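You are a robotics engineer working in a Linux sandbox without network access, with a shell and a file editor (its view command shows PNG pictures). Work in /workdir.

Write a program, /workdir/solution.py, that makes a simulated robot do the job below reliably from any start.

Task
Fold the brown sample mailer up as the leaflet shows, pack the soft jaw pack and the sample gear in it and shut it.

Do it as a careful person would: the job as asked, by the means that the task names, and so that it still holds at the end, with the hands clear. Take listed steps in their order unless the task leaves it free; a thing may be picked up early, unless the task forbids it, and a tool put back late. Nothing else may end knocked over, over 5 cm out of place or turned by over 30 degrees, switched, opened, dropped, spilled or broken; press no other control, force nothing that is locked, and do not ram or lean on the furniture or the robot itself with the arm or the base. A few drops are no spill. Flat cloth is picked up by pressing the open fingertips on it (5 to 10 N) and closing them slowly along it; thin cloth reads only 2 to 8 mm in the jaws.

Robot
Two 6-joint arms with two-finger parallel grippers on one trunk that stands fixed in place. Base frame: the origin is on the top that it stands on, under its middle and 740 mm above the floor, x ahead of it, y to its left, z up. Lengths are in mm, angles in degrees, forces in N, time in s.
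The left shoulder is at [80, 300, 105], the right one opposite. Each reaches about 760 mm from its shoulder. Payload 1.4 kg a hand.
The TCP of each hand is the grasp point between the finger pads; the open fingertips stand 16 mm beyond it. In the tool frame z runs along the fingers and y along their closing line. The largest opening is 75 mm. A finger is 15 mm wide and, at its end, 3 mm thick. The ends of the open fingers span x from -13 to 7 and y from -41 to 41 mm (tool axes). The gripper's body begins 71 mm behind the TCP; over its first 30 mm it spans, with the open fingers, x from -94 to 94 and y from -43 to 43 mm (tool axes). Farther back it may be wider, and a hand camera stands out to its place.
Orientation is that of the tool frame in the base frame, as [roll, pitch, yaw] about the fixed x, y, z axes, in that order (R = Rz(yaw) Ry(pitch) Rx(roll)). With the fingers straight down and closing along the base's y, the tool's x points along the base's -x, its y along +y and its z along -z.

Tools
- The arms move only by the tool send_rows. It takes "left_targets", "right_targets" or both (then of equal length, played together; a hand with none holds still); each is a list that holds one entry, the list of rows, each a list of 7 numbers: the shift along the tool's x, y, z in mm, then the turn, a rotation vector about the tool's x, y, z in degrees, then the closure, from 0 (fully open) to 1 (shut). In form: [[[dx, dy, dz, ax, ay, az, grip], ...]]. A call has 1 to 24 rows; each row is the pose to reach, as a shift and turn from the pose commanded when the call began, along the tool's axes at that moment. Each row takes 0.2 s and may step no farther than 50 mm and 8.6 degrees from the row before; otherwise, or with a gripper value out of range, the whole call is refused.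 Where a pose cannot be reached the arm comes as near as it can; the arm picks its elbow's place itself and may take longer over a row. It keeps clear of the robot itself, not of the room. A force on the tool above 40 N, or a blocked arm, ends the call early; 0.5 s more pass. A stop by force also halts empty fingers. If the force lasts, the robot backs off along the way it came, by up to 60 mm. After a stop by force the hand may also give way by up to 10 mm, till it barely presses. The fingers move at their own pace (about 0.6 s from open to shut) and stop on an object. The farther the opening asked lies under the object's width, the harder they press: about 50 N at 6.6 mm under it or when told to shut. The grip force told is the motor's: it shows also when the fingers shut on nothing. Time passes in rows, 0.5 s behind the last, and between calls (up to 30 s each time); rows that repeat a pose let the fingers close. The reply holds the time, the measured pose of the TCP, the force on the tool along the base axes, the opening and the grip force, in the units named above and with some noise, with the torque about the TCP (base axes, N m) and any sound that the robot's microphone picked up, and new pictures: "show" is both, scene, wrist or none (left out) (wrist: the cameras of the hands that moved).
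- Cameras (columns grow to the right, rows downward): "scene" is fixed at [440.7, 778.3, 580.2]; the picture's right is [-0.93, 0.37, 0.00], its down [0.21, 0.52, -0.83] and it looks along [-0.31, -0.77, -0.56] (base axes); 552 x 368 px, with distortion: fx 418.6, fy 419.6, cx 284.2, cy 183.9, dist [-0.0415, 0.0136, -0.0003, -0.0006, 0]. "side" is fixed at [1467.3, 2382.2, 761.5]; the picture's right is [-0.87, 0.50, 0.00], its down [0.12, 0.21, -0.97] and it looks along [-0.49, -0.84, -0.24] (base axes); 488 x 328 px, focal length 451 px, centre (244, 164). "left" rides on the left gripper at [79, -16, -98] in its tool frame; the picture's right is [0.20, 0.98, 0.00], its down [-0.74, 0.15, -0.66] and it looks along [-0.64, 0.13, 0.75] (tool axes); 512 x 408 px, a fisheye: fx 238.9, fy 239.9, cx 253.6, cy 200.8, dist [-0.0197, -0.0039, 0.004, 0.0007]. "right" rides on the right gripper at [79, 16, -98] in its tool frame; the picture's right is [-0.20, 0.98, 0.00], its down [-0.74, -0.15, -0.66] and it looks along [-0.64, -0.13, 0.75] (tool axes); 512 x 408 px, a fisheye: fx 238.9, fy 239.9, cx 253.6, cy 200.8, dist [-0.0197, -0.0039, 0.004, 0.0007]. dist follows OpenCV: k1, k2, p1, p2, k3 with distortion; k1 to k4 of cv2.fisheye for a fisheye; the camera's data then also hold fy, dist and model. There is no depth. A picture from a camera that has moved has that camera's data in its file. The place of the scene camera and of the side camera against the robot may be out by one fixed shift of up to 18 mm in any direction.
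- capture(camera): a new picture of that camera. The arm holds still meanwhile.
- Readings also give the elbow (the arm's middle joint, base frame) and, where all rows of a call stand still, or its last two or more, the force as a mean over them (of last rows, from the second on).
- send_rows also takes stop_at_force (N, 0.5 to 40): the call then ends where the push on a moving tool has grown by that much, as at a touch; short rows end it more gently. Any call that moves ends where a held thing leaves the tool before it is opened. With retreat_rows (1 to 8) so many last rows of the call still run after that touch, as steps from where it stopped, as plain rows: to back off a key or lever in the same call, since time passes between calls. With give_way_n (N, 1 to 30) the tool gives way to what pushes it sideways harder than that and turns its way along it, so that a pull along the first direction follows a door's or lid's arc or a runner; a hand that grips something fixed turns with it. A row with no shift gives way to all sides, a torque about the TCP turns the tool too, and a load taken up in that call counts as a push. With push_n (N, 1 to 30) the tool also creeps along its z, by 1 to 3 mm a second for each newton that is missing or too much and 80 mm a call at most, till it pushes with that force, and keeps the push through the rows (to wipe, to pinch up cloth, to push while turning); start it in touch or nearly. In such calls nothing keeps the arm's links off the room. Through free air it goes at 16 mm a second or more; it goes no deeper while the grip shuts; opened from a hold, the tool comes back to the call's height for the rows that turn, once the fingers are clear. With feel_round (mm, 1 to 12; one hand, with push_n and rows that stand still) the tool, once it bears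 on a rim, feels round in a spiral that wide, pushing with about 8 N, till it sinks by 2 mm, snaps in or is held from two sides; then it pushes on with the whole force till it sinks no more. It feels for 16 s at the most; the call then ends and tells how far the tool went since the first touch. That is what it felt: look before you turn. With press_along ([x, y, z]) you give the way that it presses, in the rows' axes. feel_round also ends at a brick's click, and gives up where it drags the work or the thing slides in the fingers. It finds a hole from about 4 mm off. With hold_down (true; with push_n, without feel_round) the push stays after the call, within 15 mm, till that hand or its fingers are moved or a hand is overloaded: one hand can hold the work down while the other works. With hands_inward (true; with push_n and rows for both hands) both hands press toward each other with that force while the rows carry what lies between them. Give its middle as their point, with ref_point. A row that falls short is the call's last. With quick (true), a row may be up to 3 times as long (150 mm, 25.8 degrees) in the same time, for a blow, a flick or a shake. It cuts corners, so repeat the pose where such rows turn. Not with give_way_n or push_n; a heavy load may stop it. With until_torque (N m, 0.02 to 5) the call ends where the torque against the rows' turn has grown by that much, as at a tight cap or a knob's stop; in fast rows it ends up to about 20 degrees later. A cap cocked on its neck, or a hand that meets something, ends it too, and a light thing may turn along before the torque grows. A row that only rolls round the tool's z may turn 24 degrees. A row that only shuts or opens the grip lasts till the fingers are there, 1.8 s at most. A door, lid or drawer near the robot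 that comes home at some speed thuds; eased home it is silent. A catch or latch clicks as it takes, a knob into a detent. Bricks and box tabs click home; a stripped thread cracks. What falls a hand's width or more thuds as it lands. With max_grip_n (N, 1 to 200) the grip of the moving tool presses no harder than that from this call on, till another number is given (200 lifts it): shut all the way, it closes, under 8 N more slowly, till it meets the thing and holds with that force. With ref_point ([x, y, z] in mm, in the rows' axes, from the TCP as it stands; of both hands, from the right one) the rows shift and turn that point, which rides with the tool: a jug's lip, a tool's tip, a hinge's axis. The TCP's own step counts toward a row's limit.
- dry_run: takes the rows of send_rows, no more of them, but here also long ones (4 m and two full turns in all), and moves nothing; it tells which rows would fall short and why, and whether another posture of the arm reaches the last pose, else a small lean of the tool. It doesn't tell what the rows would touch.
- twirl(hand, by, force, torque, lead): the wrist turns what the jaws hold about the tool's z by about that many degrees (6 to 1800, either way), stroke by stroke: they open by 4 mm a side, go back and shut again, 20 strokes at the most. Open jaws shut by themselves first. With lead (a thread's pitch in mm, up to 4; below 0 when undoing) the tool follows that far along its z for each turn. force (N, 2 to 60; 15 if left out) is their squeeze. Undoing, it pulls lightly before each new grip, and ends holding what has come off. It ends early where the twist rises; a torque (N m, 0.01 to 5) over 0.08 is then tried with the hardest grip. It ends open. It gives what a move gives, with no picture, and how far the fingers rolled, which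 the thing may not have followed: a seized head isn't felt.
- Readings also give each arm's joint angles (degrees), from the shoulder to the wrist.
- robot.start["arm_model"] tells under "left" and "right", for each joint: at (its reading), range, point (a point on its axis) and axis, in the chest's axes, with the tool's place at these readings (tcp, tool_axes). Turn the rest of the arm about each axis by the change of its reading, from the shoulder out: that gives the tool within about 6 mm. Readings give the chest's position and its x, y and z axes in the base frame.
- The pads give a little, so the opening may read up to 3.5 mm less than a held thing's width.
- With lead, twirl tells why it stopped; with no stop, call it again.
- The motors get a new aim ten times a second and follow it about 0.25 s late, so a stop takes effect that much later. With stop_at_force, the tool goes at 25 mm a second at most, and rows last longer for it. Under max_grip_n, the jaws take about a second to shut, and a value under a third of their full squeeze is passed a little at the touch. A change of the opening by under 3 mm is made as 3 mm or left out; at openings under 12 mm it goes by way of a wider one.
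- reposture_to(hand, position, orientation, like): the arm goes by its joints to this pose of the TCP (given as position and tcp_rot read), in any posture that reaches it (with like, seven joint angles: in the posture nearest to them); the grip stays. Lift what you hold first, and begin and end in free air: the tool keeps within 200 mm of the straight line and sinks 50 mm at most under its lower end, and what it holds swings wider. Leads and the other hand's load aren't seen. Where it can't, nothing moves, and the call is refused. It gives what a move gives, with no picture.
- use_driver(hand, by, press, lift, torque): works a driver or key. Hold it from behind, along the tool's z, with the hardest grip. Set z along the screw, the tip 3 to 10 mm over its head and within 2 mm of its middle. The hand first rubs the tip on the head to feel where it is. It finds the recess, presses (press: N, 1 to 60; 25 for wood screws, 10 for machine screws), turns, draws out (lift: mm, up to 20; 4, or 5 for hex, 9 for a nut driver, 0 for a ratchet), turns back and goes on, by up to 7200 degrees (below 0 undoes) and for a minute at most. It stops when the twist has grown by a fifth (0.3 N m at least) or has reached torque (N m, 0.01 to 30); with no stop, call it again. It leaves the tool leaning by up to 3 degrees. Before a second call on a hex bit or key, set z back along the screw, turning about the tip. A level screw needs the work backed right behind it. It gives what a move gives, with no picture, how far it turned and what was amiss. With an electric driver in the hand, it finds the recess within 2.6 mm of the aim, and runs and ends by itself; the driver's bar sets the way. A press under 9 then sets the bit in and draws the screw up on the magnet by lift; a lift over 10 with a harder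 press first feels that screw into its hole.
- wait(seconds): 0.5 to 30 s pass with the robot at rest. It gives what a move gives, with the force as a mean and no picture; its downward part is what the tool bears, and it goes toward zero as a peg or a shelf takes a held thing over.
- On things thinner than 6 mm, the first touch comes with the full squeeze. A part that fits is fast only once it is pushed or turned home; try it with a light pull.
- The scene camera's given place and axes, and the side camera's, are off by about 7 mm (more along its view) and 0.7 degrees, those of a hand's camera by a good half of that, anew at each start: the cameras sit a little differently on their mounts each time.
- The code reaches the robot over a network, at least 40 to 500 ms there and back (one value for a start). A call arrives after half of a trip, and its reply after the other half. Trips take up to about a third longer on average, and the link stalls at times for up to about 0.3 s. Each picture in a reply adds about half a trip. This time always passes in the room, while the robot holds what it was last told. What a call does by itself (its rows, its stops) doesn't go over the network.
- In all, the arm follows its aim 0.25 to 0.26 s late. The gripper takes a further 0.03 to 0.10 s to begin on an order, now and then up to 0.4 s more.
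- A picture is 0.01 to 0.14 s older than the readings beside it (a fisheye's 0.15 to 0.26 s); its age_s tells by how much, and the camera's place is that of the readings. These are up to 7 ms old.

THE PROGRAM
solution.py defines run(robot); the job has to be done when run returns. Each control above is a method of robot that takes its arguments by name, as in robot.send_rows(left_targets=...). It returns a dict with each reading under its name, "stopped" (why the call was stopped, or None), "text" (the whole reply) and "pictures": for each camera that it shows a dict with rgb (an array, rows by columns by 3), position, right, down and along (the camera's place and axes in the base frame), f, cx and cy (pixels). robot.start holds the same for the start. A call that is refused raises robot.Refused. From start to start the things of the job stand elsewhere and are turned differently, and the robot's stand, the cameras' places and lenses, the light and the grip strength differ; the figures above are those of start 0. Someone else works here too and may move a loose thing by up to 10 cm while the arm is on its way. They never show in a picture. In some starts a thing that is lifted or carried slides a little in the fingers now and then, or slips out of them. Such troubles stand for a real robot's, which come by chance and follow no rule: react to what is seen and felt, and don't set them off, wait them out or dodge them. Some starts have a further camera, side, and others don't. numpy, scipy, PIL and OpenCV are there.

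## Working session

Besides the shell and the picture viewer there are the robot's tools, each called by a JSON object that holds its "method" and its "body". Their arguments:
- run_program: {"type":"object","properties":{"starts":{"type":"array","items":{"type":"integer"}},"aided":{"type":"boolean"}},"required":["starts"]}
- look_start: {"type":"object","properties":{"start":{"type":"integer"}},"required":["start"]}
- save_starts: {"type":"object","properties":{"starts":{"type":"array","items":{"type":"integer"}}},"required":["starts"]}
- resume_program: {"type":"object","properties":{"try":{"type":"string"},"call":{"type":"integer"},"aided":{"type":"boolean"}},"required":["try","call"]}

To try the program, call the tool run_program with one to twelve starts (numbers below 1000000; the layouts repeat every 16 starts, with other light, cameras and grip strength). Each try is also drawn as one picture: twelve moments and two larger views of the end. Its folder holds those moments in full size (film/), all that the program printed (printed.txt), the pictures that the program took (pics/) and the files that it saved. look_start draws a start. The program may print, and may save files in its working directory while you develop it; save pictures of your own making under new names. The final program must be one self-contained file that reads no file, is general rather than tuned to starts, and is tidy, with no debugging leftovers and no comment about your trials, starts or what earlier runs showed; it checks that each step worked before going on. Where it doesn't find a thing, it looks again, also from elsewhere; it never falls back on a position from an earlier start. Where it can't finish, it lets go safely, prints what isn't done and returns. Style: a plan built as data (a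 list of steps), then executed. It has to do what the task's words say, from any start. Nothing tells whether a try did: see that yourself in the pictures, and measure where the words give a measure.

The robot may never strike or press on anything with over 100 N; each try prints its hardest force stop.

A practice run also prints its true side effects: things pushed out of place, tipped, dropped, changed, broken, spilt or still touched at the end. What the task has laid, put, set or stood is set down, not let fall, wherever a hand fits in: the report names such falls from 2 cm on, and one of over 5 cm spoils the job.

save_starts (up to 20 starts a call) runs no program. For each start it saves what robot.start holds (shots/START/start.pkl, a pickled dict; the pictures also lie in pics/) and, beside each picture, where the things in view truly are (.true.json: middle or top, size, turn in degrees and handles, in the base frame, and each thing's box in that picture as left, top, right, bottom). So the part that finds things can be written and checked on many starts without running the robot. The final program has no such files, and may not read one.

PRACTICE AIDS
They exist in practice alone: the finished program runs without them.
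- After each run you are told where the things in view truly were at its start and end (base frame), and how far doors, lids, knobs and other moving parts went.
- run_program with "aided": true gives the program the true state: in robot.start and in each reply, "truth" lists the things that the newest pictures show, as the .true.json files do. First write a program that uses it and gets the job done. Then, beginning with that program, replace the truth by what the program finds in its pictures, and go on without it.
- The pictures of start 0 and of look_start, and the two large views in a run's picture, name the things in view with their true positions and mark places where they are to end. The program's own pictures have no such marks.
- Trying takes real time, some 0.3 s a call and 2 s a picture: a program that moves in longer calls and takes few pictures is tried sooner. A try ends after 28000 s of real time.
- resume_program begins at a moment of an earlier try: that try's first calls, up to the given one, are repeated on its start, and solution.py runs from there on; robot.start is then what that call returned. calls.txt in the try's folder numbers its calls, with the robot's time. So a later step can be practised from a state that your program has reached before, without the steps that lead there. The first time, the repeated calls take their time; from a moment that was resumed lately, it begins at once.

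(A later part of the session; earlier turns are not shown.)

```bash
cd /workdir; wc -l src/*.py v2/*.py tools/*.py
```

```text
    86 src/belief.py
    56 src/cam.py
   114 src/dbg.py
   141 src/dev.py
    28 src/e1.py
    12 src/e10.py
    35 src/e11.py
    38 src/e12.py
    14 src/e13.py
    13 src/e14.py
    13 src/e15.py
    10 src/e16.py
    10 src/e17.py
    18 src/e18.py
    13 src/e19.py
    27 src/e2.py
     9 src/e20.py
     6 src/e21.py
    34 src/e3.py
    30 src/e4.py
    21 src/e5.py
    30 src/e6.py
    27 src/e7.py
    31 src/e8.py
    18 src/e9.py
    73 src/kin.py
    85 src/model.py
   302 src/ops.py
   142 src/ops2.py
    39 src/prim.py
   166 src/rig.py
    41 src/touch.py
   132 src/track.py
   139 src/track_old.py
    91 v2/belief.py
    56 v2/cam.py
    73 v2/kin.py
    91 v2/model.py
    41 v2/touch.py
   178 v2/track.py
    34 tools/c2.py
    29 tools/common.py
    27 tools/geom.py
    59 tools/mock.py
    63 tools/mock_old.py
    15 tools/mont.py
    93 tools/opt.py
    66 tools/plan.py
    22 tools/show.py
  2891 total
```

```bash
cd /workdir; cat v2/kin.py v2/cam.py v2/model.py
```

```text
import numpy as np
from scipy.spatial.transform import Rotation as Rot

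SIDES = ("left", "right")
OTHER = {"left": "right", "right": "left"}
SIGN = {"left": 1.0, "right": -1.0}


def rot(axis, deg):
    axis = np.asarray(axis, float)
    return Rot.from_rotvec(axis / np.linalg.norm(axis) * np.radians(deg)).as_matrix()


def pose(R=np.eye(3), p=(0, 0, 0)):
    T = np.eye(4)
    T[:3, :3], T[:3, 3] = R, p
    return T


def rpy(R):
    return Rot.from_matrix(R[:3, :3]).as_euler("xyz", degrees=True)


def from_rpy(p, angles):
    return pose(Rot.from_euler("xyz", angles, degrees=True).as_matrix(), p)


X, Y, Z = np.eye(3)
LO = np.array([-148, -88, 2, -88, 2, -118.0])
HI = np.array([173, 118, 175, 88, 178, 118.0])


def fk(side, q, links=False):
    s = SIGN[side]
    T = pose(rot(Z, -s * q[0]), (60, 300 * s, 105)) @ pose(rot(Y, q[1]), (20, 0, 0))
    P = [T]
    T = T @ pose(rot(Y, q[2]), (0, 0, 264)); P.append(T)
    T = T @ pose(rot(Y, q[3]), (-60, 0, 245)); P.append(T)
    T = T @ pose(rot(X, -s * (q[4] - 90)), (0, 0, 74)); P.append(T)
    T = T @ pose(rot(Z, -s * q[5])); P.append(T)
    T = T @ pose(p=(44, 0, 166.3))
    return (T, P) if links else T


def ik(side, T):
    s = SIGN[side]
    W = T[:3, 3] - T[:3, :3] @ (44, 0, 166.3) - (60, 300 * s, 105)
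    yaw = np.degrees(np.arctan2(W[1], W[0]))
    R = rot(Z, -yaw) @ T[:3, :3]
    pitch = np.degrees(np.arctan2(R[0, 2], R[2, 2])) % 360
    swing = -np.degrees(np.arcsin(R[1, 2]))
    Q = (rot(Y, pitch) @ rot(X, swing)).T @ R
    roll = np.degrees(np.arctan2(Q[1, 0], Q[0, 0]))
    r = np.hypot(W[0], W[1]) - 20 - 74 * np.sin(np.radians(pitch))
    h = W[2] - 74 * np.cos(np.radians(pitch))
    a, b = 264.0, np.hypot(245, 60)
    c = (r * r + h * h - a * a - b * b) / (2 * a * b)
    if abs(c) > 1:
        return None
    bend = np.arccos(c)
    q2 = np.degrees(np.arctan2(r, h) - np.arctan2(b * np.sin(bend), a + b * np.cos(bend)))
    q3 = np.degrees(bend + np.arctan2(60, 245))
    return np.array([-s * yaw, q2, q3, pitch - q2 - q3, 90 - s * swing, -s * roll])


def jacobian(side, q, p=None):
    """Shift (mm) and turn (rad) of the point p (the TCP if None) per radian of each joint."""
    s = SIGN[side]
    T, P = fk(side, q, True)
    p = T[:3, 3] if p is None else p
    axes = [-s * Z, P[0][:3, 1], P[1][:3, 1], P[2][:3, 1], -s * P[3][:3, 0], -s * P[4][:3, 2]]
    points = [np.array([60, 300 * s, 0])] + [F[:3, 3] for F in P]
    return np.array([np.r_[np.cross(a, p - o), a] for a, o in zip(axes, points)]).T
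import cv2


class Cam:
    """A picture with its lens and its place (T: camera frame in the base frame)."""

    def __init__(self, pic):
        self.rgb = np.asarray(pic["rgb"])
        R = np.c_[pic["right"], pic["down"], pic["along"]]
        u, _, vt = np.linalg.svd(R)
        self.T = pose(u @ vt, pic["position"])
        self.f = np.array([pic["f"], pic.get("fy", pic["f"])], float)
        self.c = np.array([pic["cx"], pic["cy"]], float)
        self.k = np.zeros(5)
        k = np.asarray(pic.get("dist", []), float)
        self.k[:len(k)] = k
        self.fisheye = pic.get("model") == "fisheye"
        self.h, self.w = self.rgb.shape[:2]

    def pixel(self, P):
        """Pixels of points given in the camera's frame."""
        k = self.k
        if self.fisheye:
            r = np.maximum(np.hypot(P[..., 0], P[..., 1]), 1e-9)
            t = np.arctan2(r, P[..., 2])
            t2 = np.minimum(t * t, 2.5)
            xy = P[..., :2] * (t * (1 + t2 * (k[0] + t2 * (k[1] + t2 * (k[2] + t2 * k[3])))) / r)[..., None]
        else:
            z = np.maximum(P[..., 2], 1e-3)
            x, y = P[..., 0] / z, P[..., 1] / z
            r2 = np.minimum(x * x + y * y, 2.0)
            g = 1 + r2 * (k[0] + r2 * (k[1] + r2 * k[4]))
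            xy = np.stack([x * g + 2 * k[2] * x * y + k[3] * (r2 + 2 * x * x), y * g + k[2] * (r2 + 2 * y * y) + 2 * k[3] * x * y], -1)
        return xy * self.f + self.c

    def project(self, P, T=None):
        T = self.T if T is None else T
        return self.pixel((np.asarray(P, float) - T[:3, 3]) @ T[:3, :3])

    def ray(self, uv):
        """Unit rays in the camera's frame."""
        want = (np.asarray(uv, float) - self.c) / self.f
        xy = want.copy()
        for _ in range(8):
            if self.fisheye:
                t = np.maximum(np.linalg.norm(xy, axis=-1, keepdims=True), 1e-9)
                P = np.concatenate([xy * np.sin(t) / t, np.cos(t)], -1)
            else:
                P = np.concatenate([xy, np.ones_like(xy[..., :1])], -1)
            xy = xy + want - (self.pixel(P) - self.c) / self.f
        return P / np.linalg.norm(P, axis=-1, keepdims=True)

    def on_level(self, uv, z, T=None):
        T = self.T if T is None else T
        d = self.ray(uv) @ T[:3, :3].T
        return T[:3, 3] + d * ((z - T[2, 3]) / d[..., 2:])
CARD = 3.0


def build_panels():
    """name: (parent, a point of the crease, the way out from it, outline on the flat blank)."""
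    def whole(half):
        return half + [(x, -y) for x, y in reversed(half)]

    panels = {
        "base": (None, (0, 0), (1, 0), [(57, -98.3), (57, 98.3), (-57, 98.3), (-57, -98.3)]),
        "front": ("base", (57, 0), (1, 0), whole([(57, 95), (118, 95)])),
        "back": ("base", (-57, 0), (-1, 0), whole([(-57, 95), (-118.5, 95)])),
        "lid": ("back", (-118.5, 0), (-1, 0), whole([(-118.5, 87), (-228, 87)])),
        "tuck": ("lid", (-228, 0), (-1, 0), whole([(-228, 82.7), (-261.7, 82.5), (-271.5, 79.8), (-280.2, 70.9), (-283, 61)])),
    }
    ear = [(60.4, 95), (60.8, 145.8), (62, 147.7), (99.9, 147.7), (114.1, 122.7), (115.8, 95)]
    wing = [(-120.9, 87), (-123.6, 101), (-133.6, 115.1), (-150.9, 129.4), (-167.1, 139.2), (-203.1, 139.2), (-221.8, 87)]
    for side, s in SIGN.items():
        def put(name, parent, y, outline):
            panels[f"{side} {name}"] = (parent, (0, s * y), (0, s), [(a, s * b) for a, b in outline])

        put("outer", "base", 98.3, [(57.6, 98.3), (58, 159.5), (-58, 159.5), (-57.6, 98.3)])
        put("top", f"{side} outer", 159.5, [(54, 159.5), (54, 166.3), (-54, 166.3), (-54, 159.5)])
        put("inner", f"{side} top", 166.3, [(54, 166.3), (51.1, 225.7), (-51.1, 225.7), (-54, 166.3)])
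        put("front ear", "front", 95, ear)
        put("back ear", "back", 95, [(-a, b) for a, b in ear])
        put("wing", "lid", 87, wing)
    return {k: (p, np.array([*h, CARD / 2]), np.array([*u, 0.0]), np.array(o, float)) for k, (p, h, u, o) in panels.items()}


PANELS = build_panels()
NAMES = list(PANELS)


def borne_by(name):
    """The numbers of a panel and of all that hang on it."""
    return [NAMES.index(name)] + [i for n in NAMES if PANELS[n][0] == name for i in borne_by(n)]


def folded(angles):
    """For each panel, what takes its points on the flat blank to their place in the mailer's frame."""
    out = {}
    for name, (parent, hinge, way, _) in PANELS.items():
        if parent is None:
            out[name] = np.eye(4)
        elif not angles.get(name):
            out[name] = out[parent]
        else:
            R = rot(np.cross(way, Z), angles[name])
            out[name] = out[parent] @ pose(R, hinge - R @ hinge)
    return out


def depth_inside(outline, xy):
    """How far points lie inside a convex outline (below 0 outside)."""
    d = np.roll(outline, -1, 0) - outline
    n = np.c_[-d[:, 1], d[:, 0]] / np.linalg.norm(d, axis=1)[:, None]
    n *= np.sign(((outline.mean(0) - outline) * n).sum(1))[:, None]
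    return (xy @ n.T - (outline * n).sum(1)).min(-1)


def build_edges(step=4.0):
    """Points along the blank's edges and creases: their panel, the panel that the crease folds (0 for none), place, outward normal."""
    rows = []

    def add(panel, fold, a, b, inner):
        length = np.linalg.norm(b - a)
        n = np.array([b[1] - a[1], a[0] - b[0]]) / length
        n *= np.sign((a - inner) @ n)
        for t in np.arange(2.5, length - 2, step * (2 if fold else 1)):
            rows.append((panel, fold, *(a + (b - a) * t / length), *n))

    for i, (parent, _, _, outline) in list(enumerate(PANELS.values()))[1:]:
        for a, b in zip(outline, outline[1:]):
            add(i, 0, a, b, outline.mean(0))
        add(i, i, outline[-1], outline[0], outline.mean(0))
        add(NAMES.index(parent), i, outline[0], outline[-1], PANELS[parent][3].mean(0))
    for corner in ((1, 1), (1, -1), (-1, 1), (-1, -1)):
        slot = np.array([(18, 89.6), (18, 94.3), (42, 94.3), (42, 89.6), (18, 89.6)]) * corner
        for a, b in zip(slot, slot[1:]):
            add(0, 0, a, b, a + b - slot[:4].mean(0))
    rows = np.array(rows)
    panel, fold, xy, normal = rows[:, 0].astype(int), rows[:, 1].astype(int), rows[:, 2:4], rows[:, 4:]
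    joined = np.any([depth_inside(p[3], xy + 0.8 * normal) > 0 for p in PANELS.values()], 0) & (panel > 0)
    notch = (xy[:, 0] > 110) & (abs(xy[:, 1]) < 12)
    tab = (abs(xy[:, 1]) > 225) & (abs(abs(xy[:, 0]) - 30) < 12)
    keep = (fold > 0) | ~(joined | notch | tab)
    return panel[keep], fold[keep], np.c_[xy, 0 * fold][keep], np.c_[normal, 0 * fold][keep]


EDGE_PANEL, EDGE_FOLD, EDGE_PLACE, EDGE_NORMAL = build_edges()
```

```bash
cd /workdir; cat v2/track.py v2/belief.py v2/touch.py
```

```text
from scipy.ndimage import map_coordinates
from scipy.optimize import least_squares


def moved(T, p):
    return np.asarray(p, float) @ T[:3, :3].T + T[:3, 3]


def place_at(x, y, yaw):
    return pose(rot(Z, yaw), (x, y, 0))


def nudge(T, x):
    """T shifted by x[:3] (mm) and turned by x[3:] (degrees) in its own axes."""
    return T @ pose(Rot.from_rotvec(np.radians(x[3:6])).as_matrix(), x[:3])


def difference(A, B):
    """The nudge that takes A to B."""
    D = np.linalg.inv(A) @ B
    return np.r_[D[:3, 3], np.degrees(Rot.from_matrix(D[:3, :3]).as_rotvec())]


def sample(image, uv, outside=0.0):
    return map_coordinates(image, [uv[..., 1], uv[..., 0]], order=1, cval=outside)


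class View(Cam):
    """A picture made ready for finding the card's edges in it."""

    def __init__(self, pic):
        super().__init__(pic)
        rgb = cv2.GaussianBlur(self.rgb.astype(np.float32), (0, 0), 0.7)
        rgb *= 210 / np.percentile(rgb.max(2), 90)
        r, g, b = np.log(rgb + 15).transpose(2, 0, 1)
        self.tones = np.dstack([(r + g + b) / 3, 2.5 * (r - g), 1.5 * (g - b)])
        self.brown = np.clip((cv2.GaussianBlur(r - g, (0, 0), 1) - 0.02) / 0.1, 0, 1)
        dark = cv2.morphologyEx(((rgb.max(2) < 88) & (self.brown < 0.7)).astype(np.uint8), cv2.MORPH_OPEN, np.ones((5, 5), np.uint8))
        self.blind = cv2.dilate(dark, np.ones((7, 7), np.uint8)).astype(np.float32)


def placed(frames, panel, P):
    F = np.array([frames[n] for n in NAMES])[panel]
    return np.einsum("nij,nj->ni", F[:, :3, :3], P) + F[:, :3, 3]


def visible_edges(angles, eye, panels):
    """The edges of these panels that the eye sees: their numbers, their places on the flat blank, and whether other card lies behind them."""
    frames = folded(angles)
    eyes = np.array([moved(np.linalg.inv(frames[n]), eye) for n in NAMES])
    to_eye = eyes[EDGE_PANEL] - EDGE_PLACE
    bend = np.array([angles.get(n, 0) for n in NAMES])[EDGE_FOLD]
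    face = np.where(to_eye[:, 2] > CARD / 2, 1, -1)
    face = np.where((EDGE_FOLD == 0) & ((to_eye * EDGE_NORMAL).sum(1) > 0), -face, face)
    flat = EDGE_PLACE + CARD / 2 * ((1 + face)[:, None] * Z - (face * np.tan(np.radians(np.clip(bend, -120, 120)) / 2))[:, None] * EDGE_NORMAL)
    P, hidden, backed = placed(frames, EDGE_PANEL, flat), False, False
    for i, (name, e) in enumerate(zip(NAMES, eyes)):
        p = moved(np.linalg.inv(frames[name]), P)
        share = (e[2] - CARD / 2) / np.where(abs(e[2] - p[:, 2]) < 1e-6, 1e-6, e[2] - p[:, 2])
        depth = np.where((share > 0) & (EDGE_PANEL != i), depth_inside(PANELS[name][3], e[:2] + share[:, None] * (p[:, :2] - e[:2])), -99)
        hidden |= (depth > np.where(abs(p[:, 2] - CARD / 2) < 2, 1, -1.5)) & (share < 1)
        backed |= (depth > 1) & (share > 1)
    seen = np.nonzero(~hidden & np.isin(EDGE_PANEL, panels) & ((EDGE_FOLD == 0) | (abs(bend) > 30) & (abs(bend) < 120)))[0]
    return seen, flat[seen], backed[seen]


def match_edges(view, T, angles, panels, reach):
    """Seeks each visible edge across its course; T is the camera in the mailer's frame."""
    frames = folded(angles)
    edge, flat, backed = visible_edges(angles, T[:3, 3], panels)
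    panel, N = EDGE_PANEL[edge], EDGE_NORMAL[edge]
    uv, along, out = (view.project(placed(frames, panel, flat + d), T) for d in (0, np.cross(N, Z), N))
    along = (along - uv) / np.maximum(np.linalg.norm(along - uv, axis=1, keepdims=True), 1e-6)
    n = along[:, ::-1] * (1, -1)
    out = ((out - uv) * n).sum(1)
    n *= np.where(out < 0, -1, 1)[:, None]
    steps = np.arange(-reach - 2, reach + 2.01, 0.5)
    line = uv[:, None] + n[:, None] * steps[:, None]
    tones = sum(remapped(view.tones, line + k * along[:, None]) for k in (-1.5, 0, 1.5)) / 3
    slope = np.linalg.norm(tones[:, :-4] - tones[:, 4:], axis=2)
    brown = remapped(view.brown, line)
    brown = np.pad(brown, ((0, 0), (2, 2)), "edge")
    either = (EDGE_FOLD[edge] > 0) | (abs(out) < 0.15)
    slope *= np.where(either[:, None], np.maximum(brown[:, :-8], brown[:, 8:]), brown[:, :-8]) > 0.5
    slope[remapped(view.blind, line, 1)[:, 2:-2] > 0.01] = 0
    peak = np.where((slope[:, 1:-1] >= slope[:, :-2]) & (slope[:, 1:-1] >= slope[:, 2:]) & (slope[:, :-2] * slope[:, 2:] > 0), slope[:, 1:-1], 0)
    j = (np.minimum(peak, 0.2 + 0.2 * peak) * (1 - 0.4 * (steps[3:-3] / reach) ** 2)).argmax(1)
    a, b, c = (slope[np.arange(len(j)), j + k] for k in range(3))
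    offset = steps[3:-3][j] + 0.25 * np.clip((a - c) / np.minimum(a - 2 * b + c, -1e-6), -2, 2)
    seen = remapped(view.blind, uv[:, None], 1)[:, 0] < 0.01
    found = seen & (peak.max(1) > 0.07)
    return dict(edge=edge, panel=panel, flat=flat, backed=backed, seen=seen, found=found, at=uv + n * offset[:, None], normal=n, offset=offset, uv=uv, strength=b)


def remapped(image, uv, outside=0.0):
    if not len(uv):
        return np.zeros(uv.shape[:2] + image.shape[2:])
    return cv2.remap(image, uv.astype(np.float32), None, cv2.INTER_LINEAR, borderValue=outside)


def scan_fold(view, T, angles, name, doubt):
    """The angle of a fold that the picture bears out best, or None if it bears out none."""
    tries, merits = angles[name] + np.arange(-3 * doubt, 3 * doubt + 1, 2.0), []
    for angle in tries:
        m = match_edges(view, T, {**angles, name: angle}, borne_by(name), 2.5)
        support = m["found"] * np.minimum(m["strength"] / 0.2, 1) * np.exp(-(m["offset"] / 1.8) ** 2)
        merits.append((support - 0.25)[m["seen"] & (EDGE_FOLD[m["edge"]] != NAMES.index(name))].sum())
    merits = np.array(merits) - 0.3 * ((tries - angles[name]) / doubt) ** 2
    best = merits.argmax()
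    rival = merits[abs(tries - tries[best]) > 9].max()
    global LAST; LAST = (merits[best], rival)
    return tries[best] if merits[best] > max(3, 1.25 * rival) else None


def seek_card(views, angles, about, mm, deg):
    """The place of the mailer, within so many mm and degrees, where its outline parts brown from other colours best; views come with their true poses."""
    frames = folded(angles)
    for step in (18, 6):
        grid = np.stack(np.meshgrid(*[np.arange(-r, r + 1, d) for r, d in ((mm, step), (mm, step), (deg, step / 3))]), -1).reshape(-1, 3) + about
        turn, merit = np.exp(1j * np.radians(grid[:, 2:])), 0
        for view, T in views:
            edge, flat, backed = visible_edges(angles, moved(np.linalg.inv(place_at(*about)), T[:3, 3]), range(1, len(NAMES)))
            pick = np.nonzero(~backed)[0][::4]
            brown = view.brown - 0.5
            brown[view.blind > 0] = 0
            for side in (1, -1):
                P = placed(frames, EDGE_PANEL[edge[pick]], flat[pick] - side * 0.7 * step * EDGE_NORMAL[edge[pick]])
                xy = (P[:, 0] + 1j * P[:, 1]) * turn + grid[:, :1] + 1j * grid[:, 1:2]
                uv = view.project(np.dstack([xy.real, xy.imag, 0 * xy.real + P[:, 2]]), T)
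                merit = merit + side * remapped(brown, uv).sum(1)
        about, mm, deg = grid[merit.argmax()], step, step / 2
    return about


def fit_card(view, state, panels, cov, reaches):
    """Fits what state(x) gives, the camera in the mailer's frame and the folds, to the picture's edges."""
    x, prior = np.zeros(len(cov)), np.linalg.inv(cov)
    for reach in reaches:
        m = match_edges(view, *state(x), panels, reach)
        ok = m["found"]

        def miss(x):
            T, angles = state(x)
            return ((view.project(placed(folded(angles), m["panel"][ok], m["flat"][ok]), T) - m["at"][ok]) * m["normal"][ok]).sum(1)

        soft, r = reach / 5, miss(x)
        J = np.array([(miss(x + 0.01 * e) - r) / 0.01 for e in np.eye(len(x))]).T
        for _ in range(5):
            w = np.minimum(m["strength"][ok] / 0.25, 1) / (1 + (r / soft) ** 2) / (3 * soft) ** 2
            H = J.T @ (J * w[:, None]) + prior
            x = x - np.linalg.solve(H, J.T @ (w * r) + prior @ x)
            r = miss(x)
    m = match_edges(view, *state(x), panels, 3)
    good = m["found"] & (abs(m["offset"]) < 1.3)
    return dict(x=x, cov=np.linalg.inv(H), good=good, seen=m["seen"], score=good.sum() / max(m["seen"].sum(), 1), match=m)


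def find_fingertips(view, mount, width):
    """Pixels of the two open fingertips; mount is the camera in the tool's frame."""
    grey = view.rgb.astype(np.float32).max(2)
    found = []
    for s in (1, -1):
        tip, root = view.project([(6, s * (width / 2 + 1.2), 15.5), (6, s * (width / 2 + 3), 0)], mount)
        way = (tip - root) / np.linalg.norm(tip - root)
        grid = np.stack(np.meshgrid(np.arange(-32, 32, 0.25), np.arange(-45, 28, 0.25)), -1)
        uv = tip + grid[..., :1] * (way[1], -way[0]) + grid[..., 1:] * way
        patch = sample(grey, uv)
        level = (np.percentile(patch[:40], 12) + np.median(patch[-120:])) / 2
        count, labels, stats, _ = cv2.connectedComponentsWithStats((patch < level).astype(np.uint8))
        if count < 2:
            return None
        finger = labels == 1 + stats[1:, cv2.CC_STAT_AREA].argmax()
        last = np.nonzero(finger.any(1))[0].max()
        if not finger[0].any() or not 40 < last < len(patch) - 8:
            return None
        middle = int(round(np.nonzero(finger[last - 10:last + 1])[1].mean()))
        found.append(uv[last, middle])
    return np.array(found)
FOLDS = NAMES[1:]
TIP = pose(p=(1.5, 0, 16))
inv = np.linalg.inv


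def slopes(f, x, h=0.01):
    y = f(x)
    return np.array([(f(x + h * e) - y) / h for e in np.eye(len(x))]).T


class Belief:
    """A Kalman filter over each arm's hidden errors, the mailer's place and the angles of its folds."""

    JOINTS = {"left": slice(0, 6), "right": slice(18, 24)}
    STAND = {"left": slice(6, 12), "right": slice(24, 30)}
    MOUNT = {"left": slice(12, 18), "right": slice(30, 36)}
    PLACE, ANGLES = slice(36, 39), slice(39, None)

    def __init__(self, mounts):
        arm = [1, 0.5, 0.7, 2.5, 1.5, 1.7, 3, 3, 2, 0.2, 0.4, 0.5, 4, 4, 6, 0.4, 0.4, 0.4]
        self.P = np.diag(np.r_[arm, arm, 10, 10, 3, np.full(len(FOLDS), 0.2)] ** 2)
        self.x = np.zeros(len(self.P))
        for s in SIDES:
            self.x[self.STAND[s]] = (0, 0, -1.5, 0, -0.7, 0)
        self.mounts = mounts

    def mailer(self, x=None):
        place = (self.x if x is None else x)[self.PLACE]
        return pose(rot(Z, place[2]), (place[0], place[1], 0))

    def angles(self):
        return dict(zip(FOLDS, self.x[self.ANGLES]))

    def unsure(self):
        """The folds that have yet to be sought in a picture, with their doubts."""
        return {name: doubt for name, doubt in zip(FOLDS, np.sqrt(self.P.diagonal()[self.ANGLES])) if doubt > 5}

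    def tool(self, s, q, x=None):
        """Where the tool truly is when the joints read q."""
        x = self.x if x is None else x
        return nudge(np.eye(4), x[self.STAND[s]]) @ fk(s, q + x[self.JOINTS[s]])

    def joints(self, s, T):
        """What the joints read when the tool truly is at T."""
        q = ik(s, inv(nudge(np.eye(4), self.x[self.STAND[s]])) @ T)
        return None if q is None else q - self.x[self.JOINTS[s]]

    def mount(self, s, x=None):
        return nudge(self.mounts[s], (self.x if x is None else x)[self.MOUNT[s]])

    def eye(self, s, q, x=None):
        """The hand's camera in the mailer's frame."""
        return inv(self.mailer(x)) @ self.tool(s, q, x) @ self.mount(s, x)

    def measure(self, f, value, doubt):
        H = slopes(f, self.x)
        K = self.P @ H.T @ inv(H @ self.P @ H.T + np.diag(np.full(len(H), doubt) ** 2))
        self.x = self.x + K @ (value - f(self.x))
        self.P = self.P - K @ H @ self.P

    def see_fingertips(self, s, view, pixels, width):
        tips = [(6, k * (width / 2 + 1.2), 15.5) for k in (1, -1)]
        self.measure(lambda x: view.project(tips, self.mount(s, x)).ravel(), pixels.ravel(), 0.4)

    def shake(self, mm, deg):
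        """The mailer may have slid."""
        self.P[self.PLACE, self.PLACE] += np.diag([mm, mm, deg]) ** 2

    def expect(self, name, angle, doubt):
        i = self.ANGLES.start + FOLDS.index(name)
        self.x[i], self.P[i], self.P[:, i] = angle, 0, 0
        self.P[i, i] = doubt ** 2

    def fit(self, s, q, view):
        """Fits a picture of the mailer; accept() takes the result in."""
        T, angles = self.eye(s, q), self.x[self.ANGLES]
        H = slopes(lambda x: np.r_[difference(T, self.eye(s, q, x)), x[self.ANGLES]], self.x)
        S = H @ self.P @ H.T + np.diag(np.r_[[0.6] * 3, [0.25] * 3, [0.3] * len(FOLDS)] ** 2)
        spread = 1.5 * np.sqrt(np.trace(S[:3, :3])) + 4 * np.sqrt(np.trace(S[3:6, 3:6]))
        reaches = [r for r in (20, 12) if r < 2.5 * spread] + [7, 4, 2.5]

        def state(d):
            return nudge(T, d), dict(zip(FOLDS, angles + d[6:]))

        panels = set(range(len(NAMES))).difference(*map(borne_by, self.unsure()))
        fit = fit_card(view, state, list(panels), S, reaches)
        K = self.P @ H.T @ inv(S)
        return dict(fit, state=state(fit["x"]), mean=self.x + K @ fit["x"], spread=self.P - K @ (S - fit["cov"]) @ K.T)

    def accept(self, fit):
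        self.x, self.P = fit["mean"], fit["spread"]
CREASE = 1.05e-3 * np.pi / 180
RISE = np.arange(0, 52, 2.0)
FINGER = np.array([(x, y, -h) for h in RISE for x in np.linspace(-5.5 - np.interp(h, [0, 16, 36, 56], [0, 13, 31, 58]), 5.5, 8)
                   for y in (0, np.interp(h, [0, 16, 36, 56], [2.5, 6, 12, 21]))])


def mirrored(aim, g):
    """The aim for the mailer's left side (g = 1), or its mirror image for the right side (g = -1)."""
    S = np.diag([1, g, 1, 1.0])
    return Aim(S @ aim.T @ S, aim.width, aim.load * [(1, g, 1), (g, 1, g)])


def crease_torque(name, angle, rest=0.0):
    """What it takes (N m) to hold a crease at an angle; it yields, but springs back in part."""
    outline = PANELS[name][3]
    return CREASE * np.linalg.norm(outline[0] - outline[-1]) * min(angle - rest, 0.42 * (angle - rest) + 7)


def fold_force(frames, p, torques):
    """The least force at p that gives these torques about the creases."""
    levers = []
    for name in torques:
        _, hinge, way, _ = PANELS[name]
        levers.append(np.cross(frames[name][:3, :3] @ np.cross(way, Z), p - moved(frames[name], hinge)) / 1000)
    J = np.array(levers)
    return np.linalg.solve(J.T @ J + 0.006 ** 2 * np.eye(3), J.T @ list(torques.values()))


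def touch(angles, name, point, turn, width=0.0, lead=1, rests=None, gap=0.0):
    """The aim at which a finger bears on the outer face of a flap near a point of it, and holds it at these angles."""
    frames = folded(angles)
    T = hand(moved(frames[name], (*point, 0)), *turn)
    fingers = [FINGER * (1, lead, 1)] + [FINGER * (1, -lead, 1)] * (width == 0)
    P = moved(inv(frames[name]) @ T, np.vstack(fingers))
    P = P[depth_inside(PANELS[name][3], P[:, :2]) > -0.5]
    deepest = P[P[:, 2].argmax()]
    T = pose(p=-frames[name][:3, 2] * (deepest[2] + gap)) @ T @ pose(p=(0, -lead * width / 2, 0))
    if rests is None:
        return Aim(T, width)
    at = moved(frames[name], (*deepest[:2], 0))
    return pressing(Aim(T, width), fold_force(frames, at, {n: crease_torque(n, angles[n], rests[n]) for n in rests}), at)
```

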